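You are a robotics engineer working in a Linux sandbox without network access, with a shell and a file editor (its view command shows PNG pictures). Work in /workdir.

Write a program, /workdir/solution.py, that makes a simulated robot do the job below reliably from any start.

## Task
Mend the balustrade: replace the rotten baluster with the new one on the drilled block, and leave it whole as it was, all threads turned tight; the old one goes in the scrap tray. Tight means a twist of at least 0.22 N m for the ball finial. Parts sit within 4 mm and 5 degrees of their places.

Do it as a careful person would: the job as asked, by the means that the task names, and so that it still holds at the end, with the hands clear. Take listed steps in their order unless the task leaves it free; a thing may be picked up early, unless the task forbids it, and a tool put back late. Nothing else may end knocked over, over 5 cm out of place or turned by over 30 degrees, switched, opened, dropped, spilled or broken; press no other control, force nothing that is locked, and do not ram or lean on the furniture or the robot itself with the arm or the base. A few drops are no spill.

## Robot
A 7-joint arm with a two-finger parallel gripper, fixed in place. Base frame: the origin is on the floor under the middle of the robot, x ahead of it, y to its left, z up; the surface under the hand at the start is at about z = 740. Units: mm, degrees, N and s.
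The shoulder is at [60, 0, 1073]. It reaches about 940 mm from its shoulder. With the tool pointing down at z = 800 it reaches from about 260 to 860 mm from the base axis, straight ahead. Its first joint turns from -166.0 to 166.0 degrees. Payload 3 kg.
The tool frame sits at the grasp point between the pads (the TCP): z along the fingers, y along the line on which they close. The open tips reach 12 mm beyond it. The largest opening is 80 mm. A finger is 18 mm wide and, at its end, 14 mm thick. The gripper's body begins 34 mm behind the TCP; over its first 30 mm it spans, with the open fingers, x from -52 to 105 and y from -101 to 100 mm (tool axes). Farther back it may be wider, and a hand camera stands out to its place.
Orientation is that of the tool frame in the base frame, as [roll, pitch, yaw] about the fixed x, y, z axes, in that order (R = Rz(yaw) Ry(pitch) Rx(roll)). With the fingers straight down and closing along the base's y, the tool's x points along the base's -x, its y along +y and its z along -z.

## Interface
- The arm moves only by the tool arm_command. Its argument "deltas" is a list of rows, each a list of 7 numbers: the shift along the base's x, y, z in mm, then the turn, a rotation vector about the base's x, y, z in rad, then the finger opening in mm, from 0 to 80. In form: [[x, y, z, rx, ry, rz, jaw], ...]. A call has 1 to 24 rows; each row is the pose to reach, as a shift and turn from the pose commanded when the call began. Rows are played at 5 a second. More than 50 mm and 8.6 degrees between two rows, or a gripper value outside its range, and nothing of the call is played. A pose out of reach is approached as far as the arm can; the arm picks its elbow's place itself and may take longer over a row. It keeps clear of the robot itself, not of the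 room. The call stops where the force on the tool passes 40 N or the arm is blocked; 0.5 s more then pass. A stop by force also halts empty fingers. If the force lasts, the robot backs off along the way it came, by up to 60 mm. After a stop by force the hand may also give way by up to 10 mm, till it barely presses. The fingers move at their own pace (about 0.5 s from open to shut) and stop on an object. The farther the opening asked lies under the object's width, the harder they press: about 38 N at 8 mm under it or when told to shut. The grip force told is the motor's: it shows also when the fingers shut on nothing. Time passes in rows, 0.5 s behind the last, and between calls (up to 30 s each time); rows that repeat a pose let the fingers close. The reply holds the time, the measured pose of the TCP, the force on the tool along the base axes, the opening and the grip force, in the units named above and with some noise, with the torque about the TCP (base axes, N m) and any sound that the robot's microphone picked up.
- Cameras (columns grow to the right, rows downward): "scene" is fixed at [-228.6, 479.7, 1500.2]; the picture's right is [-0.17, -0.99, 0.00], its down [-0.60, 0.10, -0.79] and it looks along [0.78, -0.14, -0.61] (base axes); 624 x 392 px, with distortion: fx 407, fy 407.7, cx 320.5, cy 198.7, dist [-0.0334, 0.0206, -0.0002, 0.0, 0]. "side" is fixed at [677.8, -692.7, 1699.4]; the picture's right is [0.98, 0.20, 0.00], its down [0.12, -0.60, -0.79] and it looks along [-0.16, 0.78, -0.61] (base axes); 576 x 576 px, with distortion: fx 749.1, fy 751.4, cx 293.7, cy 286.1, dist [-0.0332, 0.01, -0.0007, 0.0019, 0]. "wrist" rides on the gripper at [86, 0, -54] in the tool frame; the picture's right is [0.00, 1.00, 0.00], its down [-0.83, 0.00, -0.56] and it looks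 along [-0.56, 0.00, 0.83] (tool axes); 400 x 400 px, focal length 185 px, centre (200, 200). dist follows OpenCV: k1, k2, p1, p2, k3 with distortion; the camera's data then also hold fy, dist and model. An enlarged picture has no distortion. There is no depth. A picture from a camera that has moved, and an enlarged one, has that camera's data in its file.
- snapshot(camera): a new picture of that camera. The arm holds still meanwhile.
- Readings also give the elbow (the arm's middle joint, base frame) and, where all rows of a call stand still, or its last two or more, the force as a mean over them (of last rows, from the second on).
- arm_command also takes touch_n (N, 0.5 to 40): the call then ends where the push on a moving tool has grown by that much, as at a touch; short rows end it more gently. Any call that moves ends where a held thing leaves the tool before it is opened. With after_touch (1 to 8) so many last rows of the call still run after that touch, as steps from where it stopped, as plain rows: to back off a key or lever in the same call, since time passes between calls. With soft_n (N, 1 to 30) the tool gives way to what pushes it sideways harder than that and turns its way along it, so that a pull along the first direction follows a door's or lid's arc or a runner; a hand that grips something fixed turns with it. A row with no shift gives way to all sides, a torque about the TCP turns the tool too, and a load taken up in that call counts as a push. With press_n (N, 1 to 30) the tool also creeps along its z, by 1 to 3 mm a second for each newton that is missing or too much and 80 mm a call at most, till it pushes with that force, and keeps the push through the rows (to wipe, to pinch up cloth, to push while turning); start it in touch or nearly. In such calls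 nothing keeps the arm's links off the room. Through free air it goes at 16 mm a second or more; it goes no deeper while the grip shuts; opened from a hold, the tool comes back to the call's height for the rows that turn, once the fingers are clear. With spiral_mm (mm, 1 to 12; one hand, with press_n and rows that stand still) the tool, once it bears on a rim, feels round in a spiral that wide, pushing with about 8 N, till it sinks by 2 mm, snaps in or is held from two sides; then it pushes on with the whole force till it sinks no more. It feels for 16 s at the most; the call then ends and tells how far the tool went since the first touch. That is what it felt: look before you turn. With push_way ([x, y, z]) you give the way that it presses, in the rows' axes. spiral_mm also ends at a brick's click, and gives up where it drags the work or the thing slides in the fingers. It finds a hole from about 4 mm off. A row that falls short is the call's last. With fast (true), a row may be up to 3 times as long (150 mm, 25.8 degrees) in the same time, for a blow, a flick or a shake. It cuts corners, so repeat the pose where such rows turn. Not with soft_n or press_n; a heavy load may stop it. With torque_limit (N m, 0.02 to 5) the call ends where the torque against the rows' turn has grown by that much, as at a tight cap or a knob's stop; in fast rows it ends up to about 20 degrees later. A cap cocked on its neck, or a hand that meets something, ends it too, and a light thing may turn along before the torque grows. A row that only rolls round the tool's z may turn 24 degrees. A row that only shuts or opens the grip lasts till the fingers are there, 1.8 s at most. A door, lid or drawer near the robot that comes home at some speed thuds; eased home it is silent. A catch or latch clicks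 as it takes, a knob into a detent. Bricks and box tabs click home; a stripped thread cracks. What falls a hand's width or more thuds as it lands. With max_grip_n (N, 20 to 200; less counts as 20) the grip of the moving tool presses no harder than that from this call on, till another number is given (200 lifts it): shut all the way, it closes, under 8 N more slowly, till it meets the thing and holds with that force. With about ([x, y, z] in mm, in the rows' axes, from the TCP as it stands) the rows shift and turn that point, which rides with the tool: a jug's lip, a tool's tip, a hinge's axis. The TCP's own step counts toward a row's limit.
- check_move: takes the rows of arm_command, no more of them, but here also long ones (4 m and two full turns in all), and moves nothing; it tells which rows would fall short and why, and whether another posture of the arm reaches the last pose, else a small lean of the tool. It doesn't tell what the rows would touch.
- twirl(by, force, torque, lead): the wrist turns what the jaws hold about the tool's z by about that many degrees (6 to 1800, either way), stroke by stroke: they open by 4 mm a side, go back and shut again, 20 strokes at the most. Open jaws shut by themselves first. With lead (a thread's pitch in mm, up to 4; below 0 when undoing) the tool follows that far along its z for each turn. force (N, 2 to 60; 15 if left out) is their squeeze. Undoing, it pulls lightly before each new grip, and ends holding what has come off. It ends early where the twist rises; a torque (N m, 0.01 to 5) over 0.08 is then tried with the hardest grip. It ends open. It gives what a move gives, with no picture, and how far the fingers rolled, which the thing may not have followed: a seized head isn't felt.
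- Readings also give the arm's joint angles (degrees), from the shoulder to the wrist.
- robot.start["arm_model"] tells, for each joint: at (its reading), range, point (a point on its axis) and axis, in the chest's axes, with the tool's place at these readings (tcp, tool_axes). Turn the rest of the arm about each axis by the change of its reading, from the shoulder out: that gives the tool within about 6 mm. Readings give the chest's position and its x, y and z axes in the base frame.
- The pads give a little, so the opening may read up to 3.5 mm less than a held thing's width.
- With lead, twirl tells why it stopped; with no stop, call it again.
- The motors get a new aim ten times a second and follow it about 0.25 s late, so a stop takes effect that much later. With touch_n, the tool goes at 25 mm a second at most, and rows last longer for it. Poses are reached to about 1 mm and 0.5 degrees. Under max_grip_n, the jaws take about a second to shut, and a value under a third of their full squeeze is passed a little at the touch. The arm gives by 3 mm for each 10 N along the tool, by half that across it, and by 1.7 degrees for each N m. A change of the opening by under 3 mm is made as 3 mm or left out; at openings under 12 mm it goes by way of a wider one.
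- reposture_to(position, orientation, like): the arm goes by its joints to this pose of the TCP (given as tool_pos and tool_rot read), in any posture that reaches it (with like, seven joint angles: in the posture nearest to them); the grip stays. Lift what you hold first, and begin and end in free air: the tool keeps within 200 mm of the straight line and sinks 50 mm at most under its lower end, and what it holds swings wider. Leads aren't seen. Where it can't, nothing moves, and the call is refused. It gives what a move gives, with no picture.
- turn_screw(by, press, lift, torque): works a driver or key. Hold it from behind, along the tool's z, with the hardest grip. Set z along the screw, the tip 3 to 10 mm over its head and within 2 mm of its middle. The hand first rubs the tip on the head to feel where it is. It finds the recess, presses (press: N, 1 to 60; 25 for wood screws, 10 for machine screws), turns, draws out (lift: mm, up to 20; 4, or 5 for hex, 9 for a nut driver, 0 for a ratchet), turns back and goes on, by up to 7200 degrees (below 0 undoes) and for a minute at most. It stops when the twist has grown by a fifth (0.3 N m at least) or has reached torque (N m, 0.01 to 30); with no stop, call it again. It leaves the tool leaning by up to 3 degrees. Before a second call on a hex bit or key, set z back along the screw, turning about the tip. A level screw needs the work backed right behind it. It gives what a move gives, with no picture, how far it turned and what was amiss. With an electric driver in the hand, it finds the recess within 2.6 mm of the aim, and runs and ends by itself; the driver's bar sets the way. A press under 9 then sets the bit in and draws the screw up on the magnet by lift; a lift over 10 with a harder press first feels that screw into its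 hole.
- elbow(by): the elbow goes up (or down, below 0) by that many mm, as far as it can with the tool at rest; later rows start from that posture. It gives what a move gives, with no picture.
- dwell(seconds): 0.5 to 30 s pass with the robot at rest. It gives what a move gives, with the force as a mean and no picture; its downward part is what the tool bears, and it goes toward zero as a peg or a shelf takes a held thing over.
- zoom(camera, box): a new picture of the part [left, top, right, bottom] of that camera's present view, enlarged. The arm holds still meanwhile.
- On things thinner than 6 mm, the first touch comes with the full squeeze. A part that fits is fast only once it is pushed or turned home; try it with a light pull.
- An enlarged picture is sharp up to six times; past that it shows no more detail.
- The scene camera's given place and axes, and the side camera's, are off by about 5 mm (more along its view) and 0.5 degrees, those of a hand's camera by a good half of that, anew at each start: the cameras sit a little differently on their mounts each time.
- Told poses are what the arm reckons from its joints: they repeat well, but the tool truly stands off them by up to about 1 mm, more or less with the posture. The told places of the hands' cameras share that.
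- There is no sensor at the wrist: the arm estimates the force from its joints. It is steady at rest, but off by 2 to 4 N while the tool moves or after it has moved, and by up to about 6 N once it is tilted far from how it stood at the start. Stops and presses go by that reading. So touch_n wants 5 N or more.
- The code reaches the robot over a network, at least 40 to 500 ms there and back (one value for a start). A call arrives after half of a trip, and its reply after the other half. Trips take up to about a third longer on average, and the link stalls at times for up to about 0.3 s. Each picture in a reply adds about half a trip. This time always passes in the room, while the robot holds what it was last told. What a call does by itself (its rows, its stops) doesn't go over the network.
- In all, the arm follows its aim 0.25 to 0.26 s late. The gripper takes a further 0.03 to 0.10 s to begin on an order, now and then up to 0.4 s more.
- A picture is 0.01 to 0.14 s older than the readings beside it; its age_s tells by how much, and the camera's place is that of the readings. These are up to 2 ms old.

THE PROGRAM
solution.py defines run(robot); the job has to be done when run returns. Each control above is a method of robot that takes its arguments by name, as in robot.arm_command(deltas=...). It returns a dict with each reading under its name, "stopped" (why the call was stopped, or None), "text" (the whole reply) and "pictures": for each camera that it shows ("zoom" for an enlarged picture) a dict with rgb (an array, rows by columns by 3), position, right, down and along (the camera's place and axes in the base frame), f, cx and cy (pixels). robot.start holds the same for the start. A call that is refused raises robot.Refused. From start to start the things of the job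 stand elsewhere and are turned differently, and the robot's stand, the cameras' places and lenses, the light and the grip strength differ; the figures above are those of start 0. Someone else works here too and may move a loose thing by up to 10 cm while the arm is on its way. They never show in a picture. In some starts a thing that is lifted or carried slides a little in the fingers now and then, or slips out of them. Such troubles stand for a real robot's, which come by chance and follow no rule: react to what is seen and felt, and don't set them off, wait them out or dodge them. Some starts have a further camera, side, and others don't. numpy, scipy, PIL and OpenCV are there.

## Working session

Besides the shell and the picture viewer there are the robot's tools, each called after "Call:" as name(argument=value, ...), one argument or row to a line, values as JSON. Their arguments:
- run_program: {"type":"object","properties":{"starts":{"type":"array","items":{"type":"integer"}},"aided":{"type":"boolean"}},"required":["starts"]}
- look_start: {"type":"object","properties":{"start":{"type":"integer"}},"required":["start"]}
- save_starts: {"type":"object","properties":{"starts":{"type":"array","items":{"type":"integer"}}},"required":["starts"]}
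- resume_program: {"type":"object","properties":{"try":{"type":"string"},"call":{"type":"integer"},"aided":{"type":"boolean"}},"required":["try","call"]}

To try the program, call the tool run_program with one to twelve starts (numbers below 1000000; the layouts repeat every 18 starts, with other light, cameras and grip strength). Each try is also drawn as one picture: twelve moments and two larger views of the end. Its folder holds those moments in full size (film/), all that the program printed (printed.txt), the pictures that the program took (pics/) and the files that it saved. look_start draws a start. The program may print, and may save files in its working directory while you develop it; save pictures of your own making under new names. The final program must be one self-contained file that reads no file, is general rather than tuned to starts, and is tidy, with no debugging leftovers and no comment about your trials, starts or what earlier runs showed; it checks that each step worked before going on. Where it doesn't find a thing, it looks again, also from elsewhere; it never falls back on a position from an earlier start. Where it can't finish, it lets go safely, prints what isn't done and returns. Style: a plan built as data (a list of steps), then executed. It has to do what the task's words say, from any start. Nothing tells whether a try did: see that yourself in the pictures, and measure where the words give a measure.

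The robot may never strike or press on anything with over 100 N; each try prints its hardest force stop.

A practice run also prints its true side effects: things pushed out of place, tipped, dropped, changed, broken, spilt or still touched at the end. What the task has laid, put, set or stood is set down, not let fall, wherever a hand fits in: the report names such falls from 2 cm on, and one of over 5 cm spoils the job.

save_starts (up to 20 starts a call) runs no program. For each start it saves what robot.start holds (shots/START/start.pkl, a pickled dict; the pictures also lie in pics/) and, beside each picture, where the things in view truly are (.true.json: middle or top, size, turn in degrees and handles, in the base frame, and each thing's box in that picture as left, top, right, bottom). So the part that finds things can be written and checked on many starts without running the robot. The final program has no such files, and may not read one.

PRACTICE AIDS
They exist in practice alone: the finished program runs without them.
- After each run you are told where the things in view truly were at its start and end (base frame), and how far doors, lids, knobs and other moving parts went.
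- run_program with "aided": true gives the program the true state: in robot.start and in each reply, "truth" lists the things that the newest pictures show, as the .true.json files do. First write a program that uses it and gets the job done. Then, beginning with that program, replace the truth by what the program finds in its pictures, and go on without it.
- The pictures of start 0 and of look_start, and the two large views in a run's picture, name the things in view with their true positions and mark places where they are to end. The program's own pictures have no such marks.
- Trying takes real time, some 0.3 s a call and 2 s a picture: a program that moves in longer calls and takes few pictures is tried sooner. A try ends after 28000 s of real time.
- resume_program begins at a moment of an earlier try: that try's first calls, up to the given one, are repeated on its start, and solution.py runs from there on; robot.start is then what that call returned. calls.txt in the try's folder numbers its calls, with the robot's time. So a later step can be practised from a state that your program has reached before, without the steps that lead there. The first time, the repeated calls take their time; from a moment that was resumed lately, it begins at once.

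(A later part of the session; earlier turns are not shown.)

```bash
cd /workdir && cat src/60_job.py src/20_parts.py
```

```text
# ---------------------------------------------------------------- finding things and getting about

TRAVEL_HEIGHT = 285.0       # over the bench, for the lowest point of the hand and its load
CARRY_HEIGHT = 65.0         # the same, where a load passes over nothing tall
GOOD_FIT, ROUGH_FIT = 0.55, 0.25    # shares of an outline seen; the rough one does till the camera is set right
LEVEL = (0.3, 0.3)          # how far, in degrees, a standing thing may be off the level


class Workplace:
    """The things on the bench as the cameras show them, and safe ways among them."""

    def __init__(self, robot):
        self.arm = Arm(robot)
        self.eyes = Eyes(robot, self.arm)
        self.sill, self.tray, self.block = Part("sill", SILL), Part("tray", TRAY), Part("block", BLOCK)
        self.balusters = [Part("baluster", BALUSTER, vec(x, 0, SILL_TOP + SHOULDER_Z)) for x in SOCKET_X]
        self.parts = {part.name: part for part in (
            Part("drilled rail", DRILLED_RAIL, vec(0, 0, POST_TOP + 7)),
            Part("handrail", HANDRAIL, vec(0, 0, POST_TOP + 25)),
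            Part("first finial", FINIAL, vec(STUD_X[0], 0, POST_TOP + 36 + FINIAL_FOOT)),
            Part("second finial", FINIAL, vec(STUD_X[1], 0, POST_TOP + 36 + FINIAL_FOOT)))}
        self.things = [self.sill] + self.balusters + list(self.parts.values())
        self.sill.origin = vec(*Bench.MIDDLE[:2], BENCH_Z)
        for part in self.things[1:]:
            part.set_on(self.sill, part.home)
        self.bench, self.first_stand, self.views, self.cloud, self.blocked = None, None, [], {}, []

    def group(self, part):
        """The parts that stand and move together with this one, the carrying one first."""
        base = part.base or part
        return [base] + [thing for thing in self.things if thing.base is base]

    def besides(self, parts):
        return [thing for thing in self.things if thing not in parts]

    def obstacles(self, ignore):
        things = self.besides(list(ignore) + [self.arm.held])
        for thing in things:
            if thing not in self.cloud:
                cloud = thing.local(thing.fill(10))
                self.cloud[thing] = cloud[TRAY_HOLLOW.distance(cloud) > 0] if thing is self.tray else cloud
        return np.vstack([thing.world(self.cloud[thing]) for thing in things]
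                         + ([self.bench.points] if self.bench else []))

    def moving_bodies(self, pose, opening):
        held, bodies = self.arm.held, arm_bodies(pose, opening)
        return bodies + ([Body(held.name, [held.kind.hull], *self.arm.carried(pose))] if held else [])

    def gaps(self, pose, points, opening=None):
        """How far, up to 40 mm, the fingers, gripper, wrist, forearm and load stay from the points and the bench."""
        points, gaps = points[np.abs(points[:, :2] - pose.position[:2]).max(1) < 420], []
        for body in self.moving_bodies(pose, self.arm.jaw if opening is None else opening):
            lowest = body.fill(999)[:, 2].min()
            near = body.local(points[points[:, 2] > lowest - 40])
            over_bench = 4 * (lowest - BENCH_Z) if body.name in ("gripper", "wrist", "forearm") else 40.0
            gaps.append(min(40.0, over_bench, *(box.distance(near).min() for box in body.solids if len(near))))
        return np.array(gaps)

    def worth(self, pose, points, opening=None):
        """How good a pose is to grip or let go in, with the way to it; poor near one that has proved blocked."""
        gap = min(self.gaps(pose.backed(back), points, opening)[:4].min() for back in (0, 65))
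        return min(gap, 3 * gap) - pose.strain() - sum(max(0, 60 - pose.apart_from(other)) for other in self.blocked)

    def way_up(self, pose, points):
        """Where the hand has to go from pose so that it can rise without brushing or hooking anything."""
        wanted, choices = np.minimum(self.gaps(pose, points), 14) - 2, []
        ways = [-pose.axes[:, 2]] + [heading(angle) for angle in range(0, 360, 45)]
        for shift in [0 * UP] + [length * way for length in (30, 70, 120) for way in ways]:
            via = pose.shifted(shift)
            top = via.shifted(max(0, BENCH_Z + TRAVEL_HEIGHT - via.position[2]) * UP)
            lack = max(0, via.strain() - pose.strain() - 2) + max(
                0, *((wanted - self.gaps(p, points)).max() for p in pose.line_to(via, 15) + via.line_to(top, 15)))
            choices.append((lack + 0.03 * np.linalg.norm(shift), via))
            if lack == 0:
                break
        return min(choices, key=lambda choice: choice[0])[1]

    def route(self, goal):
        """The poses that lead to goal: straight if that is short and clear, else over the top of all things."""
        start, points = self.arm.aim, self.obstacles([])
        if np.linalg.norm((goal.position - start.position)[:2]) < 160:
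            straight = [pose.within_reach() for pose in start.line_to(goal, 20.0)[:-1]] + [goal]
            wanted = np.minimum(np.minimum(self.gaps(start, points), self.gaps(goal, points)), 22) - 3
            if all((self.gaps(pose, points) >= wanted).all() for pose in straight):
                return straight
        hang = max(pose.position[2] - body.fill(999)[:, 2].min()
                   for pose in start.line_to(goal, 999, 15) + [start] for body in self.moving_bodies(pose, 80))
        out, back = self.way_up(start, points), self.way_up(goal, points)
        ends = [vec(azimuth(p.position), np.linalg.norm((p.position - SHOULDER)[:2]),
                    max(p.position[2], BENCH_Z + TRAVEL_HEIGHT + hang), *p.angles) for p in (out, back)]
        ways = []
        for t in np.linspace(0, 1, 2 + int(abs(ends[1][0] - ends[0][0]) / 20)):
            side, radius, z, *angles = ends[0] + t * (ends[1] - ends[0])
            ways.append(Pose(around_robot(side, radius, z), *angles).within_reach())
        if self.arm.held:
            ways = self.lowered(ways, points, BENCH_Z + CARRY_HEIGHT + hang, out, back)
        poses = start.line_to(out, 10.0)
        for way in ways:
            poses += [pose.within_reach() for pose in poses[-1].line_to(way, 40.0)]
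        return poses + poses[-1].line_to(back, 20.0) + back.line_to(goal, 10.0)

    def lowered(self, ways, points, floor, out, back):
        """A way over the top, let down as far as all stays well clear: a load is carried no higher than need be."""
        poses = ways[:1] + [pose.within_reach() for a, b in zip(ways, ways[1:]) for pose in a.line_to(b, 25.0, 6.0)]
        heights = []
        for pose in poses:
            strain, lower = pose.strain() + 1, pose.shifted(-25 * UP)
            while lower.position[2] > floor and lower.strain() <= strain and self.gaps(lower, points).min() > 30:
                lower = lower.shifted(-25 * UP)
            heights.append(lower.position[2] + 25)
        heights[0], heights[-1] = max(heights[0], out.position[2]), max(heights[-1], back.position[2])
        return [pose.at_height(z) for pose, z in zip(poses, ndimage.maximum_filter1d(heights, 3))]

    def hop(self, goal):
        self.arm.follow(self.route(goal))

    def travel(self, goal):
        """Go to goal; an elbow that has drifted aside is first put right, at a reach that suits the shoulder."""
        arm = self.arm
        if abs(arm.drift()) > 40:
            radius = 400 if arm.joints[1] < 0 else 640
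            self.hop(Pose(around_robot(azimuth(arm.aim.position), radius, BENCH_Z + 480), arm.aim.yaw).within_reach())
            arm.straighten()
        self.hop(goal)

    def choose(self, options):
        """Of options (merit, poses to go through, ...), the best one that the joints allow."""
        options = sorted(options, key=lambda option: -option[0])
        for option in options[:20] if len(options) > 1 else []:
            merit, poses = option[:2]
            if merit > options[0][0] - 25 and self.arm.reaches(self.route(poses[0]) + poses[1:]):
                return option
        return options[0]

    def look_from_above(self, point, height, twist=0.0):
        """Bring the wrist camera this high over the bench and have it face point."""
        yaw = azimuth(point) + twist
        position = point * [1, 1, 0] + (BENCH_Z + height) * UP
        self.travel(Pose(position - 0.25 * (position[2] - point[2]) * heading(yaw), yaw, -8).within_reach())

    def seek(self, views, parts, reach, turns, enough=GOOD_FIT):
        """Search for parts around their present place. Returns whether they were found; else they stay."""
        poses = [part.pose() for part in parts]
        if search(views, parts, self.besides(parts), reach, turns, count=8) > enough:
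            return True
        for part, pose in zip(parts, poses):
            part.put(*pose)
        return False

    def confirm(self, views, parts, spread, axes=np.eye(3)):
        """Fit parts near their present place. Returns whether they were seen there; else they stay."""
        poses = [part.pose() for part in parts]
        if fit(views, parts, self.things, spread, axes) > GOOD_FIT:
            return True
        for part, pose in zip(parts, poses):
            part.put(*pose)
        return False

    def locate(self, part):
        """Look where a part is now, searching from other places if need be. Returns whether it had moved."""
        before, lookout = part.fill(999), self.arm.aim

        def moved():
            return np.abs(part.fill(999) - before).max() > 8

        group = sorted(self.group(part), key=lambda thing: thing is self.block)
        views = [self.eyes.close_up(group)]
        found = self.confirm(views, group, (5, 5, 0.5, 0, 0, 10 if part.kind is FINIAL and part.lies() else 1.5))
        missing = found and part.base is self.sill and not self.confirm(views, [part], (1.5, 1.5, 0.5, *LEVEL, 0.5))
        if missing and part.kind.round:
            self.find_anew(part)
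        elif missing or not found:
            self.look_for(part, group)
            if part.kind.rests and not part.base and not moved():   # it is there, but it may have tipped over
                self.find_anew(part)
        if not moved() and self.arm.aim is not lookout:
            self.hop(lookout)
        return moved()

    def look_for(self, part, group):
        """Search for a part and those that stand with it: from here, from above, then all over the bench."""
        turns = np.arange(-45, 46, 3.75) if len(group[0].turns()) > 1 else np.zeros(1)
        for twist in (None, 0, 90, -90):
            if twist is not None:
                self.look_from_above(part.origin, 400, twist)
            if self.seek([self.eyes.snapshot("wrist")], group, 140, turns):
                return
        if part.kind.rests:
            self.find_anew(part)
        elif not self.seek(self.sweep(0) + self.sweep(90), group, 600, 2 * turns):
            raise Trouble(f"the {part.name} is not to be seen")

    def seats(self, part):
        """How a part could sit on its seat after a fall, also halfway down: the carrying part, place and axes."""
        home, depth = part.home, part.kind.depth
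        if part.kind is FINIAL:
            return [(self.sill, home + height * UP, np.eye(3)) for height in np.linspace(0, THREAD_DEPTH, 3)]
        if part.kind is BALUSTER:
            on_block = [(self.block, (BLOCK_TOP + SHOULDER_Z) * UP, np.eye(3))] if part.tint == "wood" else []
            return on_block + ([(self.sill, home, np.eye(3))] if home is not None else [])
        ends = itertools.product(np.linspace(0, depth, 5), repeat=2)
        return [(self.sill, home + (a + b) / 2 * UP, turn([0, (a - b) / np.ptp(STUD_X), 0])) for a, b in ends]

    def find_rest(self, views, part, reach):
        """Put a part where and how it matches the pictures best. Returns the share of its outline seen there."""
        below, found = part.origin * [1, 1, 0] + self.sill.origin[2] * UP, []

        def rate(base, spread, doubt=0.0):
            seen = fit(views, [part], self.things, spread)
            merit = seen + 0.5 * tint_share(views, part, self.things, part.tint) - doubt
            found.append((merit, seen, base, part.pose()))

        for base, place, axes in self.seats(part):
            part.put(base.world(place), base.axes @ axes)
            rate(base, (2, 2, 3, 1, 1, 1), doubt=-0.1 * (part.kind is FINIAL))
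        for tilt, slope, level in part.kind.rests:
            part.put(below + (level + part.kind.height(tilt, slope)) * UP, tipped(tilt, slope))
            seen = search(views, [part], self.besides([part]), reach, part.turns(), count=8)
            if not seen or self.bench and not self.bench.inland[self.bench.cells(part.origin)]:
                continue
            origin, axes = part.pose()
            if slope or 0 < tilt < 85:      # it leans on something
                for roll in (0, 45, 90, -45) if slope else (0,):
                    part.put(origin, axes @ tipped(roll))
                    fit(views, [part], self.things, (8, 8, 10, 6, 6, 4))
                    rate(None, (3, 3, 3, 4, 4, 2), doubt=0.08)
            else:
                rate(None, (3, 3, 4, *LEVEL, 4))
        _, seen, part.base, pose = max(found, key=lambda entry: entry[0])
        part.put(*pose)
        return seen

    def find_anew(self, part):
        """Find a part that has fallen or been moved: back in a seat, or wherever it has come to rest."""
        last, views = part.pose(), []
        for twists, reach in (((-40, 50), 200), ((140, -90), 350), ((), 1100)):
            for twist in twists:
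                self.look_from_above(last[0] * [1, 1, 0] + BENCH_Z * UP, 420, twist)
                views.append(self.eyes.snapshot("wrist"))
            views += [] if twists else self.sweep(0) + self.sweep(90)
            part.base = None
            self.confirm(views, self.group(self.sill), (5, 5, 0.5, 0, 0, 1.5))
            if self.find_rest(views, part, reach) > GOOD_FIT - 0.15:
                closer = []
                for twist in (-70, 30, 130):
                    self.look_from_above(part.origin, 330, twist)
                    closer.append(self.eyes.close_up([part]))
                if self.find_rest(closer, part, 40) > GOOD_FIT:
                    if not part.kind.round and part.axes[:, 0] @ last[1][:, 0] < 0:     # its ends look alike
                        part.axes = part.axes @ yawed(180)
                    return
            part.put(*last)
        raise Trouble(f"the {part.name} is not to be found")

    def sweep(self, twist):
        """Wrist pictures along that stretch of the bench which lies within reach."""
        sides = np.arange(-150, 151, 5.0)
        ring = np.array([[around_robot(side, radius) for side in sides] for radius in range(400, 751, 25)])
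        bench = np.max([view.tint_at("bench", ring, view.clear_of([]))[0] for view in self.eyes.first], axis=0)
        sides = np.r_[sides[bench.sum(0) > 3], azimuth(self.sill.origin)]
        views = []
        for side in np.linspace(sides.min() + 10, sides.max() - 10, 2 + int(np.ptp(sides) / 50)):
            self.look_from_above(around_robot(side, 680), 470, twist)
            views.append(self.eyes.snapshot("wrist"))
        return views

    def size_up(self, frame):
        """Look at the balustrade from several sides, and set the wrist camera right by it. False if it isn't there."""
        camera = self.eyes.cameras["wrist"]
        self.look_from_above(self.sill.origin + 130 * UP, 480)
        self.views = [self.eyes.snapshot("wrist")]
        if not self.seek(self.views, frame, 140, np.arange(-20, 21, 5.0), ROUGH_FIT):
            return False
        for twist in (140, 30, -80):
            self.look_from_above(self.sill.origin + 130 * UP, 350, twist)
            self.views.append(self.eyes.snapshot("wrist"))
        if fit(self.views, frame, [], (4, 4, 1.5, 0.1, 0.1, 1), camera=camera) > GOOD_FIT:
            return True
        camera.shift, camera.rotation = np.zeros(3), np.eye(3)
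        return False

    def find_balustrade(self):
        """Find the balustrade in the first pictures, or else by going along the bench."""
        frame = self.group(self.sill)
        for twist in (None, 0, 90):
            views = self.eyes.first if twist is None else self.sweep(twist)
            move_together(frame, self.sill.origin, (Bench.MIDDLE - self.sill.origin) * [1, 1, 0], np.eye(3))
            if self.seek(views, frame, 800, HALF_TURN, ROUGH_FIT) and self.size_up(frame):
                self.first_stand = self.sill.at(*self.sill.pose())
                return
        raise Trouble("the balustrade was not found")

    def survey(self):
        """Find the tray and the new baluster, the free places on the bench, and what is in the way."""
        new = self.parts["new baluster"] = Part("new baluster", BALUSTER)
        self.block.origin = self.tray.origin = vec(*Bench.MIDDLE[:2], self.sill.origin[2])
        new.set_on(self.block, (BLOCK_TOP + SHOULDER_Z) * UP)
        missing = [([self.tray], HALF_TURN), ([new, self.block], [0.0])]
        for twist in (0, 90, -60):
            self.views += self.sweep(twist)
            self.eyes.cameras["wrist"].learn_bench(self.views)
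            for parts, turns in list(missing):
                if self.seek(self.views, parts, 800, turns):
                    self.things += parts
                    missing.remove((parts, turns))
            if not missing:
                self.bench = Bench(self.views, self.things, self.sill.origin[2])
                return
        raise Trouble(f"the {missing[0][0][0].name} was not found")
# ---------------------------------------------------------------- the parts (mm)

STUD_X = (-135.0, 135.0)
SOCKET_X = (-81.0, -27.0, 27.0, 81.0)
SILL_TOP, POST_TOP, STUD_TOP = 36.0, 166.0, 211.0
SHOULDER_Z, TIP_Z = 65.0, 77.5          # a baluster's shoulders and tenon tips, from its middle
FINIAL_FOOT = 28.6                      # from the middle of the ball down to the finial's foot
THREAD_PITCH, THREAD_DEPTH = 1.25, 7.5
BLOCK_TOP, TRAY_FLOOR = 24.0, 4.0
HALF_TURN = np.arange(0, 180, 7.5)
RAIL_RESTS = [(0, 0, 0), (90, 0, 0), (0, 0, POST_TOP + 14)] + [(0, slope, 0) for slope in range(6, 60, 8)]

HALF_BALUSTER = [(11.2, 1.2), (10.5, 2.6), (7, 6.4), (8.2, 16), (13, 41), (12.3, 47.4), (8.2, 53.2), (11.4, 56.2),
                 (11.4, SHOULDER_Z), (6.1, SHOULDER_Z + 0.01), (6.1, 71), (5.4, 73.5), (3.5, TIP_Z)]


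class Kind:
    """A sort of part: its solids, and how it is gripped.

    grip: from its origin up to the grip; width: between the pads; opening: of the fingers on their way to it;
    depth: of its seat; rests: how it may come to rest after a fall, as tilt, slope and level over the bench.
    The first rest is the one in which it lies flat.
    """

    def __init__(self, solids, tint="wood", grip=0.0, width=0.0, opening=0.0, depth=0.0, rests=()):
        self.solids, self.tint, self.rests = solids, tint, rests
        self.grip, self.width, self.opening, self.depth = grip, width, opening, depth
        self.round = isinstance(solids[0], Lathe)
        self.points = np.vstack([solid.fill(5) for solid in solids])
        self.hull = Box(self.points.min(0), self.points.max(0))

    def height(self, tilt=0.0, slope=0.0):
        """How high its origin is over what it rests on, when it is tipped like this."""
        return -(self.points @ tipped(tilt, slope).T)[:, 2].min()


STUDS = {x: Lathe([(4, POST_TOP), (4, STUD_TOP - 2), (2.9, STUD_TOP)], x) for x in STUD_X}
SOCKETS = {x: Hole(x, SILL_TOP, 6.5) for x in SOCKET_X}
SILL = Kind([Box((-165, -42.5, 0), (165, 42.5, SILL_TOP)), *STUDS.values(), *SOCKETS.values()]
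            + [Box((x - 17, -17, SILL_TOP), (x + 17, 17, POST_TOP)) for x in STUD_X])
BALUSTER = Kind([Lathe([(r, -z) for r, z in HALF_BALUSTER[::-1]] + HALF_BALUSTER)],
                grip=51, width=24.5, opening=42, depth=12.5,
                rests=[(90, 0, 0)] + [(tilt, 0, level) for tilt in (84, 70, 50, 25) for level in (0, 18, SILL_TOP)])
DRILLED_RAIL = Kind([Box((-160, -19, -7), (160, 19, 7))]
                    + [Hole(x, 7, 5) for x in STUD_X] + [Hole(x, 7, 6.5) for x in SOCKET_X],
                    grip=8, width=38, opening=52, depth=45, rests=RAIL_RESTS)
HANDRAIL = Kind([Box((-172.5, -25, -11), (172.5, 25, 11), 2.0)] + [Hole(x, 11, 5) for x in STUD_X],
                grip=4, width=50, opening=64, depth=31, rests=RAIL_RESTS)
FINIAL = Kind([Lathe([(15, -FINIAL_FOOT), (15, -23.8), (7.5, -17.1), (8.2, -14.8), (13.5, -10.2), (16.7, -3.1),
                      (17, 2.9), (13.7, 11.2), (8, 15.6), (2.3, 17.1)])],
              width=33.5, opening=52, depth=2,
              rests=[(tilt, 0, level) for tilt in (86, 0) for level in (0, SILL_TOP, POST_TOP + 36)])
BLOCK = Kind([Bound([(48, 0), (48, BLOCK_TOP)])], tint="grey")
TRAY = Kind([Pan((-59, -104, 0), (59, 104, 29), 1.5)], tint="red")
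TRAY_HOLLOW = Box((-48, -93, 1), (48, 93, 99))


class Part(Body):
    """A thing of the job.

    base is the part that carries it and home its place on the sill; slack is how many degrees a finial is undone.
    A part that has fallen is still to be set down properly, wherever it has landed.
    """

    def __init__(self, name, kind, home=None):
        super().__init__(name, kind.solids, tint=kind.tint)
        self.kind, self.home, self.base, self.slack, self.fallen = kind, home, None, 0.0, False

    def set_on(self, base, place):
        self.base = base
        self.put(base.world(place), base.axes)

    def lies(self):
        return self.tilt() > 12

    def is_on_edge(self):
        return not self.kind.round and abs(self.axes[2, 1]) > 0.5

    def long_axis(self):
        return self.axes[:, 2 if self.kind.round else 0]

    def turns(self):
        """The turns about the upright that make the part look different."""
        if self.lies() if self.kind.round else abs(self.axes[2, 0]) > 0.05:
            return np.r_[HALF_TURN, HALF_TURN + 180]
        return [0.0] if self.kind.round else HALF_TURN

    def is_held_by_middle(self, grip):
        return self.kind is BALUSTER and abs(self.local(grip.position)[2]) < 25

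    def upright_lean(self, grip):
        """The lean at which the tool, once it holds the part in this grip, has it upright; 90 where that won't do."""
        if self.is_held_by_middle(grip):
            return 90.0
        head = self.axes[:, 2] * (-1 if self.kind is BALUSTER and self.local(grip.position)[2] < 0 else 1)
        return grip.lean - math.degrees(math.atan2(-head @ heading(grip.yaw), head[2]))

    def is_righted_by(self, grip):
        """Whether the hand, from this grip, can turn the part upright and still stay off the bench."""
        return -68 < self.upright_lean(grip) < 48 and abs(grip.axes[:, 1] @ self.axes[:, 2]) < 0.2

    def opening(self):
        """How wide the fingers are on their way to the part; a lying finial may be taken end to end."""
        return self.kind.opening + 12 * (self.kind is FINIAL and self.lies())

    def grip_point(self):
        return self.world(self.kind.grip * UP)

    def guides(self):
        """The studs or the socket that the part goes onto."""
        if not self.kind.round:
            return list(STUDS.values())
        return [{**STUDS, **SOCKETS}[self.home[0]]]
```

```bash
cd /workdir && cat src/50_arm.py; cat dev/st.py; cat dev/mk.sh
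```

```text
# ---------------------------------------------------------------- the arm

MAX_STRETCH = 706.0                     # from the shoulder to the wrist
CAMERA_MOUNT = vec(86.2, 0, -53.6)      # in the tool frame


class Trouble(Exception):
    """A step did not work out."""


class Pose:
    """A place of the tool. At zero angles the fingers point down; lean tips them along the yaw."""

    def __init__(self, position, yaw, lean=0.0, roll=0.0):
        self.position, self.yaw, self.lean, self.roll = vec(*position), yaw, lean, roll
        self.angles = vec(yaw, lean, roll)
        self.axes = Rotation.from_euler("ZYX", [yaw, -lean, roll], degrees=True).as_matrix() @ TOOL_DOWN

    @staticmethod
    def of(position, axes, near_yaw=None):
        """The pose with these axes; of its yaws, the one within the wrist's range or nearest near_yaw."""
        yaw, pitch, roll = Rotation.from_matrix(axes @ TOOL_DOWN).as_euler("ZYX", degrees=True)
        return Pose(position, wrap(yaw, azimuth(position) + 45 if near_yaw is None else near_yaw), -pitch, roll)

    def shifted(self, shift):
        return Pose(self.position + shift, *self.angles)

    def at_height(self, z):
        return self.shifted((z - self.position[2]) * UP)

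    def backed(self, distance):
        return self.shifted(-distance * self.axes[:, 2])

    def apart_from(self, other):
        """How much two poses differ; a degree counts as a millimetre."""
        return np.linalg.norm(np.r_[self.position - other.position, self.angles - other.angles])

    def line_to(self, goal, step, angle_step=8.0):
        shift, change = goal.position - self.position, goal.angles - self.angles
        count = max(1, math.ceil(np.linalg.norm(shift) / step), math.ceil(np.linalg.norm(change) / angle_step))
        return [Pose(self.position + t * shift, *(self.angles + t * change)) for t in np.arange(1, count + 1) / count]

    def wrist(self):
        """The middle of the wrist, and the way from the tool's axis to it."""
        along = self.axes[:, 2]
        behind = self.position - 207 * along
        inward = unit(np.cross(along, np.cross(SHOULDER - behind, along)))
        return behind + 88 * inward, inward

    def stretch(self):
        return np.linalg.norm(self.wrist()[0] - SHOULDER)

    def forearm(self):
        """The forearm's direction, with the elbow up."""
        span = self.wrist()[0] - SHOULDER
        length = np.linalg.norm(span)
        dip = math.acos(np.clip((392.8 ** 2 + length ** 2 - 326.6 ** 2) / (2 * 392.8 * length), -1, 1)) + 0.21
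        return turn(dip * unit(np.cross(UP, span))) @ span / length

    def strain(self):
        """0 where the arm takes this pose with ease; it grows near the limits of its joints."""
        stretch, forearm = self.stretch(), self.forearm()
        across = unit(np.cross(UP, self.wrist()[0] - SHOULDER))
        bend = math.degrees(math.asin(np.cross(forearm, self.axes[:, 2]) @ across)) if forearm[2] < -0.3 else 90
        twist = abs(self.yaw - azimuth(self.position) - 45)
        return (4 * max(0, stretch - MAX_STRETCH + 4) + max(0, 320 - stretch) + max(0, 10 - bend)
                + 4 * max(0, -15 - bend) + 4 * max(0, twist - 142))

    def within_reach(self):
        """This pose, drawn in or pushed out as far as the arm needs."""
        pose, outward = self, heading(azimuth(self.position))
        for _ in range(100):
            stretch = pose.stretch()
            if 300 <= stretch <= MAX_STRETCH:
                break
            pose = pose.shifted(outward * (5 if stretch < 300 else -5))
        return pose


def finger_boxes(opening, sizes):
    return [Box((-x, min(side * (opening / 2 + y) for y in ys), z0), (x, max(side * (opening / 2 + y) for y in ys), z1))
            for side in (-1, 1) for x, ys, (z0, z1) in sizes]


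def hand_in_view(position, axes, opening):
    """What of the gripper hides things from its own camera."""
    fingers = finger_boxes(opening, [(11, (-1.5, 16), (-14, 14)), (13, (3, 24), (-24, -5)), (14, (8, 34), (-40, -16))])
    return Body("hand", [Box((-40, -110, -110), (17, 110, -33))] + fingers, position, axes)


def arm_bodies(pose, opening):
    """Fingers, gripper with camera, wrist and forearm as blocks, to keep them clear of things."""
    (wrist, inward), forearm, along = pose.wrist(), pose.forearm(), pose.axes[:, 2]
    across = unit(np.cross(UP, forearm))
    fingers = finger_boxes(opening, [(9, (0, 14), (-18, 12)), (11, (0, 24), (-34, -18))])
    gripper = [Box((-52, -101, -110), (35, 101, -34)), Box((30, -30, -100), (108, 30, -34)),
               Box((-70, -70, -260), (70, 70, -110))]
    return [Body("fingers", fingers, pose.position, pose.axes), Body("gripper", gripper, pose.position, pose.axes),
            Body("wrist", [Box((-130, -125, -60), (55, 125, 55))], wrist,
                 np.c_[inward, np.cross(along, inward), along]),
            Body("forearm", [Box((-250, -125, -55), (0, 125, 55))], wrist,
                 np.c_[forearm, across, np.cross(forearm, across)])]


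class Arm:
    """Moves the tool. aim is the commanded pose, tool the measured one.

    A held part goes with the tool; lost is a part that has slipped out and is still to be found.
    """

    def __init__(self, robot):
        self.robot, self.held, self.hold, self.lost, self.pick_lean = robot, None, None, None, 0.0
        self.read(robot.start, azimuth(vec(*robot.start["tool_pos"])) - robot.start["joint angles"][6])
        self.aim, self.jaw = self.tool, min(self.opening, 80.0)

    def read(self, reply, near_yaw):
        axes = Rotation.from_euler("xyz", reply["tool_rot"], degrees=True).as_matrix()
        self.tool = Pose.of(vec(*reply["tool_pos"]), axes, near_yaw)
        self.force, self.twist, self.leant = vec(*reply["ft_force"]), reply["torque"][2], "leant on" in reply["text"]
        self.opening, self.joints = reply["gripper_width"], vec(*reply["joint angles"])
        if self.held:
            self.held.put(*self.carried(self.tool))

    def note(self, reply, goal):
        """Take in the reply to a move. Returns why the arm stopped short of goal, or None."""
        self.read(reply, azimuth(vec(*reply["tool_pos"])) + 45)
        stopped = reply["stopped"]
        off = np.linalg.norm(self.tool.position - goal.position)
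        if not stopped and (off > 4 + np.linalg.norm(self.force) / 3 or abs(self.tool.yaw - goal.yaw) > 4):
            stopped = "the pose was not reached"
        self.aim = self.tool if stopped else goal
        if self.held and (self.opening < self.held.kind.width - 8.8 or "left the tool" in (stopped or "")):
            self.lost, self.held = self.held, None
            self.lost.fallen = True
            raise Trouble(f"the {self.lost.name} slipped out")
        return stopped

    def rows(self, poses):
        return [[*map(float, pose.position - self.aim.position),
                 *map(float, Rotation.from_matrix(pose.axes @ self.aim.axes.T).as_rotvec()), float(self.jaw)]
                for pose in poses]

    def play(self, poses, **options):
        """Go through the poses. Returns why the arm stopped short, or None."""
        for first in range(0, len(poses), 24):
            batch = poses[first:first + 24]
            stopped = self.note(self.robot.arm_command(deltas=self.rows(batch), **options), batch[-1])
            if stopped:
                return stopped
        return None

    def reaches(self, poses):
        """Whether the joints can go through these poses from where they are."""
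        some = poses[::-math.ceil(len(poses) / 24)][::-1]
        return "fall short" not in self.robot.check_move(deltas=self.rows(some))["text"]

    def drift(self):
        """How far the first joint has turned away from the hand; that swings the elbow aside."""
        return wrap(self.joints[0] - azimuth(self.tool.wrist()[0]))

    def straighten(self):
        """Bring the elbow back up, bit by bit. The hand needs free air around it."""
        for _ in range(4):
            drift = self.drift()
            if abs(drift) < 15:
                return
            like = self.joints - min(1, 45 / abs(drift)) * vec(drift, 0, self.joints[2], 0, 0, 0, 0)
            angles = Rotation.from_matrix(self.aim.axes).as_euler("xyz", degrees=True)
            try:
                reply = self.robot.reposture_to(position=self.aim.position.tolist(), orientation=angles.tolist(),
                                                like=like.tolist())
            except self.robot.Refused:
                return
            self.note(reply, self.aim)

    def follow(self, poses):
        stopped = self.play([pose for a, b in zip([self.aim] + poses, poses) for pose in a.line_to(b, 45.0, 8.4)])
        if stopped:
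            raise Trouble(f"the arm was stopped ({stopped})")

    def move(self, goal, step=20.0, angle_step=8.0):
        self.follow(self.aim.line_to(goal, step, angle_step))

    def feel(self, goal, force=7.0):
        """Move slowly to goal, the last bit slowest. Returns whether something is in the way."""
        for _ in range(4):
            poses, start = [self.aim] + self.aim.line_to(goal, 8.0, 4.0), self.tool.position
            if not self.play(poses[1:-1] + poses[-2].line_to(goal, 2.0), touch_n=force):
                return False
            if min(np.linalg.norm(self.tool.position - place) for place in (start, goal.position)) < 4:
                break
        return True

    def pull(self, distance):
        """Lift lightly. Returns whether the hand came up with no more than the weight of a part in it."""
        start, weight = self.aim, self.force[2]
        if not self.feel(start.shifted(distance * UP), 9) and self.force[2] > weight - 11:
            return True
        self.feel(start, 12)
        return False

    def set_jaw(self, opening, **options):
        if abs(opening - self.jaw) > 1 or options:
            self.jaw = opening
            self.play([self.aim], **options)

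    def squeeze(self, opening):
        """Shut the fingers in small steps, so that neither strikes what is between them."""
        steps = np.linspace(self.jaw, opening, max(1, int(abs(self.jaw - opening) / 3.3)) + 1)[1:]
        rows, self.jaw = [[0.0] * 6 + [float(step)] for step in steps], opening
        self.note(self.robot.arm_command(deltas=rows, max_grip_n=200), self.aim)

    def take_hold(self, part):
        """From now on the part goes with the tool, as it lies to it now."""
        self.held = part
        self.hold = (part.origin - self.tool.position) @ self.tool.axes, self.tool.axes.T @ part.axes

    def pick_up(self, part):
        self.take_hold(part)
        self.pick_lean, part.fallen = self.tool.lean, False

    def let_go(self, opening):
        self.held = None
        self.set_jaw(opening)

    def carried(self, pose):
        """Where the held part is with the tool at pose."""
        return pose.position + pose.axes @ self.hold[0], pose.axes @ self.hold[1]

    def pose_for(self, origin, yaw, tilt=0.0):
        """The pose at about this yaw that has the held part at origin: upright, or its foot tipped along the yaw."""
        head = self.hold[1][:, 2]
        axes = Pose(origin, yaw, tilt + math.degrees(math.atan2(-head[0], -head[2]))).axes
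        axes = swing(axes @ head, -Pose(origin, yaw, tilt).axes[:, 2]) @ axes
        return Pose.of(origin - axes @ self.hold[0], axes, yaw)

    def pose_lying(self, place, yaw):
        """The pose at about this yaw that has the held part lying on place, much as it was picked up."""
        kind, axes = self.held.kind, Pose(place, yaw, self.pick_lean).axes
        head, tilt = axes @ self.hold[1][:, 2], kind.rests[0][0]
        axes = swing(head, -Pose(place, bearing(-head), tilt).axes[:, 2]) @ axes
        return Pose.of(place + kind.height(tilt) * UP - axes @ self.hold[0], axes, yaw)


class Eyes:
    """Takes the pictures."""

    def __init__(self, robot, arm):
        self.robot, self.arm, self.offsets = robot, arm, []
        self.cameras = {name: Camera() for name in robot.start["pictures"]}
        self.first = [self.view(name, picture) for name, picture in robot.start["pictures"].items()]
        for view in self.first:
            view.camera.learn_bench([view])

    def view(self, name, picture):
        """The wrist camera's told place stands a little off the tool's readings; it is brought in line with them."""
        tool, hand = self.arm.tool, []
        if name == "wrist":
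            self.offsets.append(picture["position"] - tool.position - tool.axes @ CAMERA_MOUNT)
            picture = {**picture, "position": picture["position"] - np.median(self.offsets, axis=0)}
            hand = [hand_in_view(tool.position, tool.axes, self.arm.opening)]
        return View(picture, self.cameras[name], hand)

    def snapshot(self, name):
        return self.view(name, self.robot.snapshot(camera=name)["pictures"][name])

    def close_up(self, bodies):
        """The wrist camera's picture of the bodies, enlarged as far as they fit."""
        tool = self.arm.tool
        points = np.vstack([body.fill(30) for body in bodies]) - tool.position
        local = (points @ tool.axes - CAMERA_MOUNT) @ np.array([[0, 1, 0], [-0.83, 0, -0.56], [-0.56, 0, 0.83]]).T
        depth = np.maximum(local[:, 2:], 20)
        pixels, margin = 200 + 185 * local[:, :2] / depth, 185 * 20 / depth
        low, high = np.clip((pixels - margin).min(0), 0, 400), np.clip((pixels + margin).max(0), 0, 400)
        size = int(max(100, *(high - low)))
        if size > 320:
            return self.snapshot("wrist")
        left, top = (int(v) for v in np.clip((low + high - size) / 2, 0, 400 - size))
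        reply = self.robot.zoom(camera="wrist", box=[left, top, left + size, top + size])
        return self.view("wrist", reply["pictures"]["zoom"])
exec(open('/workdir/dev/util.py').read())
class _U(pickle.Unpickler):
    def persistent_load(s, i): return None if i in('robot','view') else globals()[i[2:]] if i[0]=='g' else globals()[i[2:]].solids
    def find_class(s,m,n): return globals()[n] if n in globals() and m.split('.')[0] not in ('numpy','builtins','scipy') else super().find_class(m,n)
def state(run,k): return _U(open(glob.glob(f'/workdir/runs/{run}*')[0]+f'/state{k}.pkl','rb')).load()[0]
def detail(j,pose,pts,op=None):
    return ' '.join('%s:%s'%(b.name[:4],[int(min(99,s.distance(b.local(pts)).min())) for s in b.solids]) for b in j.moving_bodies(pose,op or j.arm.jaw))
# mk.sh [final] | mk.sh RUNDIR FIRSTSTEP ENDSTEP
cd /workdir
if [ "$1" = final ]; then cat src/[1-9]*.py > solution.py; else cat src/[1-9]*.py dev/debug.py > solution.py; fi
if [ -n "$2" ]; then d=$(ls -d /workdir/runs/$1*); echo "_RESUME = ('$d', $2, $3)" >> solution.py; basename $d; grep -m1 "== $2 " $d/log.txt; fi
python3 -c "import solution"; rm -rf __pycache__
if [ -n "$DROPS" ]; then echo "_DROPS[:] = [$DROPS]" >> solution.py; fi
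```

```bash
cd /workdir && cat dev/debug.py | head -120; cat dev/lg.sh; W=170 sh dev/lg.sh 074_start313 8 | head -70
```

```text
# ======== development logging (not part of the solution)
import pickle, inspect, traceback, os
np.set_printoptions(precision=1, suppress=True, linewidth=200)
_S = dict(clock=0, n=0, calls=0, rec=[], truth=None, log=None, job=None, k=0)
def _log(*a):
    print('%5.1f #%d' % (_S['clock'], _S['calls']), *a, file=_S['log'], flush=True)
def _swivel(r):
    axes = Rotation.from_euler('xyz', r['tool_rot'], degrees=True).as_matrix()
    span = unit(Pose.of(vec(*r['tool_pos']), axes).wrist()[0] - SHOULDER); e = vec(*r['elbow']) - SHOULDER
    side = unit(np.cross(UP, span)); return math.degrees(math.atan2(e @ side, e @ np.cross(span, side)))
class _Robot:
    def __init__(s, r): s.r, s.start, s.Refused = r, r.start, r.Refused
    def __getattr__(s, name):
        def call(**kw):
            r = getattr(s.r, name)(**kw); _S['calls'] += 1
            _S['clock'] = r.get('clock', _S['clock']); _S['truth'] = r.get('truth', _S['truth'])
            if name == 'check_move' and 'short' in r['text']: _log('   check', r['text'][-110:])
            if 'limit at 40' in (r.get('stopped') or ''): _log('   FORCE', r['stopped'])
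            if name == 'reposture_to': _log('   reposture', r['joint angles'], r['stopped'])
            if name == 'arm_command':
                who = [f.function for f in inspect.stack()[3:9] if f.function not in ('_f', 'follow')]
                ex = [l for l in r['text'].split('\n') if l.startswith(('sound', 'heard', 'out of reach')) or 'leant' in l]
                _log('  ', '<'.join(who[:3]), len(kw['deltas']), {k: v for k, v in kw.items() if k != 'deltas'} or '', vec(*r['tool_pos']), 'F', vec(*r['ft_force']), 'Tz', r['torque'][2], 'w', r['gripper_width'], (r['stopped'] or '')[:90], r.get('sound', ''), *ex, 'J', ' '.join('%d' % a for a in r['joint angles']), 'sw %d' % _swivel(r))
            return r
        return call
_view = Eyes.view
def _v(self, name, pic):
    v = _view(self, name, pic); t = self.arm.tool; v.n = _S['n']; _S['n'] += 1
    _S['rec'].append(dict(pic={**pic, 'position': v.told_eye}, p=t.position, R=t.axes, w=self.arm.opening, camera=name, truth=_S['truth'])); return v
Eyes.view = _v
_fit = fit
_fits = []
def fit(views, bodies, others, spread, *a, **k):
    before = bodies[0].pose(); who = [f.function for f in inspect.stack()[1:4]]
    cam = views[0].camera
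    entry = dict(views=[v.n for v in views], bodies=[(b.name, *b.pose()) for b in bodies], others=[(b.name, *b.pose()) for b in others if b not in bodies], spread=spread, axes=a, cam=(cam.shift, cam.rotation, cam.bench_colour), who=who, guides=[float(s.origin[0]) if hasattr(s,'origin') else float(s.centre[0]) for s in bodies[0].solids] if bodies[0].name == 'guides' else None)
    r = _fit(views, bodies, others, spread, *a, **k); b = bodies[0]
    if who[0] in ('fit_held', 'search', 'find_rest'): return r
    return _note(views, bodies, entry, who, before, r)
_held = fit_held
def fit_held(view, part, others, axes):
    cam = view.camera; before = part.pose(); who = ['check_hold'] + [f.function for f in inspect.stack()[2:4]]
    entry = dict(views=[view.n], bodies=[(part.name, *before)], others=[(b.name, *b.pose()) for b in others if b is not part], spread=(3,.5,3,.3,3,.3), axes=(axes,), cam=(cam.shift, cam.rotation, cam.bench_colour), who=who, guides=None)
    return _note([view], [part], entry, who, before, _held(view, part, others, axes))
def _note(views, bodies, entry, who, before, r):
    b = bodies[0]
    entry.update(after=[b.pose() for b in bodies], share=r); _fits.append(entry)
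    tr = ''
    if _S['truth']:
        ts = [t for t in _S['truth'] if t.get('centre') and (b.name.split()[-1] in t['name'])]
        if ts:
            t = min(ts, key=lambda t: np.linalg.norm(vec(*t['centre']) - b.origin)); tr = 'true %s %s %s' % (t['centre'], t['yaw'], t.get('tilt'))
    _log('fit%d' % (len(_fits) - 1), '<'.join(who[:2]), 'v%d' % views[-1].n, b.name, len(bodies), '%.2f' % r, b.origin, 'yaw %.1f tilt %.1f' % (b.yaw(), b.tilt()), 'd', b.origin - before[0], tr)
    return r
_KINDS = {k: v for k, v in globals().items() if isinstance(v, Kind)}
class _P(pickle.Pickler):
    def persistent_id(s, o):
        if isinstance(o, _Robot): return 'robot'
        if isinstance(o, View): return 'view'
        if isinstance(o, type) and o.__name__ in globals() and globals()[o.__name__] is o and o.__module__ == Kind.__module__: return 'g:' + o.__name__
        for k, v in _KINDS.items():
            if o is v: return 'g:' + k
            if o is v.solids: return 's:' + k
class _U(pickle.Unpickler):
    def persistent_load(s, i): return _S['robot'] if i == 'robot' else None if i == 'view' else _Job if i == 'g:Job' else globals()[i[2:]] if i[0] == 'g' else globals()[i[2:]].solids
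_Job = Job
def _wrap(k, title, step):
    def f(job, *a):
        _S['job'] = job; _S['k'] = k; _log('==', k, title)
        if k > 1 and not os.path.exists('state%d.pkl' % k):
            globals()['Job'] = _Job
            with open('state%d.pkl' % k, 'wb') as o: _P(o).dump((job, _S['calls']))
        return step(job, *a)
    return f
PLAN = [(t, _wrap(k, t, s), *a) for k, (t, s, *a) in enumerate(PLAN)]
_RESUME = None
_DROPS = []
_LOST = None
_lift = Handling.lift
def _l(self, part):
    key = (part.name, part.base is self.sill)
    if _DROPS and _DROPS[0] == 'timed':
        rng = _S.setdefault('rng', np.random.default_rng(int(1000 * abs(sum(_S['robot'].start['joint angles']))) + int(_S['robot'].start['pictures']['wrist']['rgb'].sum()))); done = _S.setdefault('done', set())
        key = (part.name, _S['k'] > 7); _S['fuse'] = None
        if key not in done and rng.uniform() < _DROPS[1].get(part.name.split()[-1] + ('_back' if key[1] else ''), _DROPS[1].get(part.name.split()[-1], 0)): _S['fuse'] = int(1 + rng.exponential(8))
        done.add(key)
    _lift(self, part)
    for d in list(_DROPS):
        if isinstance(d, tuple) and d[0] == part.name:
            _DROPS.remove(d); a = self.arm
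            a.move(Pose(a.aim.position + vec(*d[1]), a.aim.yaw, a.aim.lean + d[2], a.aim.roll))
            a.held = None; a.lost = part; a.set_jaw(min(80, part.kind.width + 25)); raise Trouble('dropped ' + part.name)
Handling.lift = _l
_follow = Arm.follow
def _f(self, poses):
    if self.held and _S.get('fuse'):
        if _S['fuse'] <= len(poses):
            _follow(self, poses[:_S['fuse']]); _S['fuse'] = None; part = self.lost = self.held; self.held = None; part.fallen = True
            self.set_jaw(min(80, part.kind.width + 25)); raise Trouble('dropped %s at %s' % (part.name, self.tool.position.round()))
        _S['fuse'] -= len(poses)
    return _follow(self, poses)
Arm.follow = _f
_choose = Workplace.choose
def _c(self, options):
    r = _choose(self, options); _log('   choose', inspect.stack()[1].function, '%.0f' % r[0], r[1][0].angles); return r
Workplace.choose = _c
_attempt = attempt
def attempt(title, *actions):
    def guard(a):
        def g():
            try: a()
            except Trouble: raise
            except Exception: print(traceback.format_exc()[-900:]); raise
        return g
    return _attempt(title, *map(guard, actions))
_run = run
_print = print
def print(*a, **k):
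# lg.sh RUN [from-step] : compact log
d=$(ls -d /workdir/runs/$1*|head -1); awk -v k="== ${2:-}" 'index($0,k){f=1} f' $d/log.txt | grep -v 'search<' | grep -v 'stroke<' | grep -v 'rate<' | sed -E 's/ Tz [-0-9.]+//; s/ +/ /g; s/\[ /[/g' | cut -c1-${W:-170}
553.8 #247 == 8 put the new baluster in
553.8 #248 choose reach_for 21 [193. 0. 0.]
559.5 #249 hop<travel<reach_for 23 [358. 277.1 944.5] F [0.6 0.7 2.4] w 41.6 J 64 -13 -22 153 -7 39 -144 sw -5
559.5 #250 fit36 confirm<locate v38 new baluster 2 0.90 [358. 276.6 827.8] yaw 0.0 tilt 0.0 d [0.4 -0.8 -0.4] 
560.8 #251 hop<reach_for<take 2 [357.6 276. 920.8] F [-2.1 1.7 2.1] w 41.6 J 64 -9 -22 154 -6 34 -146 sw -3
563.7 #252 reach_for<take<stand_in_socket 9 {'touch_n': 8} [358. 276.5 878.7] F [-1.6 0.7 1. ] w 41.6 J 65 -2 -22 155 -1 26 -149 sw 0
563.7 #253 fit37 confirm<reach_for v39 new baluster 1 0.96 [357.6 276.2 827.1] yaw 0.0 tilt 0.1 d [-0.4 -0.4 -0.7] 
564.7 #254 move<reach_for<take 1 [358. 276.5 878.9] F [-1.5 0.6 1.1] w 41.6 J 65 -2 -22 155 -1 26 -149 sw 0
567.2 #255 take<stand_in_socket<put_baluster_in 8 {'max_grip_n': 200} [357.9 275.7 878.2] F [-1.7 1.3 1.7] w 24.4 J 65 -2 -22 155 -1 26 -149 sw 0
569.5 #256 pull<lift<_l 7 {'touch_n': 9} [357.7 275.7 904.9] F [0.1 0.9 0.9] w 24.4 J 64 -6 -22 154 -4 31 -146 sw -2
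569.5 #257 choose seat_yaw 13 [229.2 0.1 -0.1]
573.0 #258 hop<travel<sight_guides 24 [485.7 406.5 953.9] F [0.1 0.3 0. ] w 14.8 stopped in row 11: the held thing left the tool; the commanded pose is now the measured o
573.0 #258 !! put the new baluster in: the new baluster slipped out
574.0 #259 recover<g<attempt 1 [485.7 406.5 954. ] F [0.1 0.3 -0.2] w 32.8 J 65 16 -22 117 8 48 -175 sw 6
575.4 #260 move<recover<g 4 [485.6 406.3 998.2] F [-1.2 0.9 0.6] w 32.8 J 65 12 -22 114 5 54 -173 sw 5
580.9 #261 hop<travel<look_from_above 24 [392.3 400.2 1142. ] F [0.2 2.6 0.6] w 32.8 J 67 -3 -18 110 1 79 22 sw -1
582.2 #262 hop<travel<look_from_above 3 [380.6 399.8 1159.9] F [1.4 0.7 -0.1] w 32.8 J 66 -5 -16 110 4 80 45 sw -1
585.4 #264 hop<travel<look_from_above 12 [491.8 301.4 1159.7] F [-2.9 2.1 3. ] w 32.8 J 60 -3 -22 108 -8 79 -53 sw -2
585.4 #265 fit38 confirm<find_anew v41 sill 4 0.84 [601. 488.3 738.8] yaw 109.1 tilt 0.2 d [0.5 -0.3 0.1] 
596.6 #266 hop<travel<look_from_above 18 [269.9 591.7 1070. ] F [1. 2.3 1.4] w 32.8 J 81 15 -14 98 12 69 69 sw 5
600.1 #268 hop<travel<look_from_above 13 [353.6 503.6 1070.2] F [-0.7 0.6 3.1] w 32.8 J 71 10 -11 104 -2 72 -32 sw 1
603.5 #270 hop<travel<look_from_above 13 [426.5 601.8 1069.9] F [-0.5 1.4 2.3] w 32.8 J 60 25 0 85 -6 63 -131 sw 0
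603.5 #271 == 8 put the new baluster in
603.5 #272 choose reach_for 6 [236.7 0. 0. ]
621.6 #273 hop<travel<reach_for 20 [348.5 581.3 821.9] F [-1.4 1.7 2.2] w 41.9 J 58 37 5 104 -5 38 -169 sw -4
621.6 #274 fit69 confirm<locate v45 new baluster 1 0.95 [347.6 580.3 751.3] yaw 146.6 tilt 89.9 d [-0.8 -1.4 0.7] 
622.9 #275 hop<reach_for<take 2 [347.7 579.9 799.9] F [-1.8 0.9 1.3] w 41.9 J 58 39 5 104 -6 36 -169 sw -4
625.7 #276 reach_for<take<stand_in_socket 9 {'touch_n': 8} [347.5 579.9 758. ] F [-0.4 1.1 1.7] w 41.9 J 59 44 4 102 -5 33 -169 sw -3
625.7 #277 fit70 confirm<reach_for v46 new baluster 1 0.93 [347.6 579.8 751.8] yaw 146.7 tilt 89.7 d [-0. -0.5 0.6] 
626.8 #278 move<reach_for<take 1 [347.6 579.9 758.2] F [-0.4 1.2 1.5] w 41.9 J 59 44 4 102 -5 33 -169 sw -3
629.0 #279 take<stand_in_socket<put_baluster_in 8 {'max_grip_n': 200} [347.5 579.9 758.2] F [-0.2 1.1 1.7] w 21.3 J 59 44 4 102 -5 33 -169 sw -3
630.8 #280 pull<lift<_l 5 {'touch_n': 9} [347.8 579.5 772.9] F [0.1 1.6 0. ] w 21.3 J 59 42 4 103 -5 34 -169 sw -4
630.8 #281 choose parking 180 [205.1 0.2 0. ]
653.7 #282 hop<travel<set_down 21 [360.1 430. 813.5] F [-0.8 -0.5 0.9] w 20.8 J 55 22 0 131 0 26 -150 sw 0
653.7 #283 fit71 check_hold<set_down v47 new baluster 1 0.64 [360.8 433.5 795.8] yaw 116.4 tilt 72.4 d [0.8 3.7 -11.4] 
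656.5 #284 move<set_down<stand_in_socket 3 [363.9 429.1 820.4] F [-1.8 -0.3 0.6] w 20.8 J 48 27 4 119 7 50 -158 sw -1
659.7 #285 set_down<stand_in_socket<put_baluster_in 10 {'touch_n': 6} [364.2 429. 768. ] F [-0.5 0.9 2.1] w 20.8 J 49 33 3 117 8 44 -159 sw -1
660.7 #286 let_go<release<set_down 1 [364.2 428.9 767.9] F [-0.2 0.9 1.6] w 41.9 J 49 33 3 117 8 44 -159 sw -1
662.2 #287 move<release<set_down 4 [376.5 434.6 811.1] F [-0.2 2.2 0.2] w 41.9 J 48 29 3 116 7 50 -158 sw -1
662.2 #288 choose reach_for 33 [206.4 12. 0. ]
664.2 #289 hop<travel<reach_for 3 [419.4 459.4 822.6] F [0.3 1.6 2.1] w 41.9 J 48 32 3 110 4 48 -159 sw -1
664.2 #290 fit72 confirm<locate v48 new baluster 1 0.95 [353.9 437. 751.2] yaw 121.9 tilt 89.9 d [-6.2 6.9 -0.7] 
664.2 #291 choose reach_for 28 [211.9 0. 0. ]
666.8 #292 hop<travel<reach_for 6 [310.4 409.9 822.9] F [-0.7 0.4 1.6] w 41.9 J 55 16 2 141 -1 22 -152 sw 0
666.8 #293 fit73 confirm<locate v49 new baluster 1 0.82 [354.5 436.8 751.3] yaw 121.9 tilt 89.9 d [0.6 -0.3 0.1] 
668.1 #294 hop<reach_for<take 2 [311.1 409.6 799.8] F [-0.9 0.5 2.8] w 41.9 J 56 20 2 140 -2 19 -151 sw 0
670.9 #295 reach_for<take<stand_in_socket 9 {'touch_n': 8} [311.3 409.9 758. ] F [-0.7 0.5 0.9] w 41.9 J 57 27 0 138 -1 14 -151 sw 0
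670.9 #296 fit74 confirm<reach_for v50 new baluster 1 0.94 [354.4 436.7 751.8] yaw 121.9 tilt 89.7 d [-0.1 -0.1 0.5] 
672.0 #297 move<reach_for<take 1 [311.3 409.9 758.1] F [-0.6 0.6 0.9] w 41.9 J 57 27 0 138 -1 14 -151 sw 0
674.4 #298 take<stand_in_socket<put_baluster_in 8 {'max_grip_n': 200} [311.3 409.9 758.1] F [-0.7 0.6 1.2] w 24.2 J 57 27 0 138 -1 14 -151 sw 0
676.1 #299 pull<lift<_l 5 {'touch_n': 9} [311.1 409.7 772.2] F [0.6 0.1 0.8] w 24.2 J 57 24 1 139 -2 15 -151 sw 0
676.1 #300 choose parking 180 [205.1 0.1 0. ]
695.2 #301 hop<travel<set_down 3 [314.4 408.2 814. ] F [-1.2 1.7 1.8] w 24.2 J 56 17 1 140 0 21 -147 sw 0
695.2 #302 fit75 check_hold<set_down v51 new baluster 1 0.95 [360.1 429.6 807.3] yaw 115.5 tilt 90.1 d [-0.1 -0.3 -0.1] 
696.9 #303 move<set_down<stand_in_socket 1 [314.7 408.1 809.3] F [-0.7 1.1 2.1] w 24.2 J 56 18 1 140 0 20 -147 sw 0
700.1 #304 set_down<stand_in_socket<put_baluster_in 10 {'touch_n': 6} [314.5 408.8 758.2] F [-0.4 0.6 4.5] w 24.2 J 58 27 0 138 0 14 -147 sw 0
701.1 #305 let_go<release<set_down 1 [314.5 408.6 756.8] F [-0.7 -0.5 2. ] w 42.1 J 58 27 0 138 0 14 -147 sw 0
702.6 #306 move<release<set_down 4 [314.1 408.5 801.9] F [-0.6 0.4 -0.4] w 42.1 J 58 19 0 140 0 20 -146 sw 0
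702.6 #307 choose reach_for 34 [205.6 12. 0. ]
705.0 #308 hop<travel<reach_for 6 [419.7 458. 822.6] F [-0.5 2. 0.6] w 42.1 J 48 31 1 110 5 48 -158 sw 0
705.0 #309 fit76 confirm<locate v52 new baluster 1 0.95 [360.2 430.7 751.6] yaw 115.6 tilt 90.3 d [-0. 0.5 -0.7] 
706.3 #310 hop<reach_for<take 2 [415.1 456.8 799.6] F [-1. 1.1 2.5] w 42.1 J 48 34 2 111 5 45 -158 sw 0
709.1 #311 reach_for<take<stand_in_socket 9 {'touch_n': 8} [407.8 453.1 758.9] F [0.4 0.6 1.2] w 42.1 J 48 38 3 111 4 40 -158 sw -1
709.1 #312 fit77 confirm<reach_for v53 new baluster 1 0.92 [360. 430.8 751.7] yaw 115.5 tilt 90.4 d [-0.2 0.1 0.2] 
710.2 #313 move<reach_for<take 1 [407.8 453.1 758.9] F [0.4 0.7 1.3] w 42.1 J 48 38 3 111 4 40 -158 sw -1
712.6 #314 take<stand_in_socket<put_baluster_in 8 {'max_grip_n': 200} [407.1 453.1 759.2] F [0.2 0.4 1.7] w 24.2 J 48 38 3 112 4 40 -158 sw -1
714.3 #315 pull<lift<_l 5 {'touch_n': 9} [407.2 452.7 772.6] F [-1.3 1.4 0.8] w 24.2 J 48 36 3 112 4 41 -158 sw -1
714.3 #316 choose parking 180 [205.1 12.3 -0. ]
732.0 #317 hop<travel<set_down 3 [407.3 451.6 813.8] F [-0.5 2.1 -0.4] w 24.2 J 48 31 2 113 5 46 -158 sw 0
732.0 #318 fit78 check_hold<set_down v54 new baluster 1 0.92 [360.2 429.5 806.8] yaw 114.8 tilt 89.9 d [0.3 0. 0. ] 
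```

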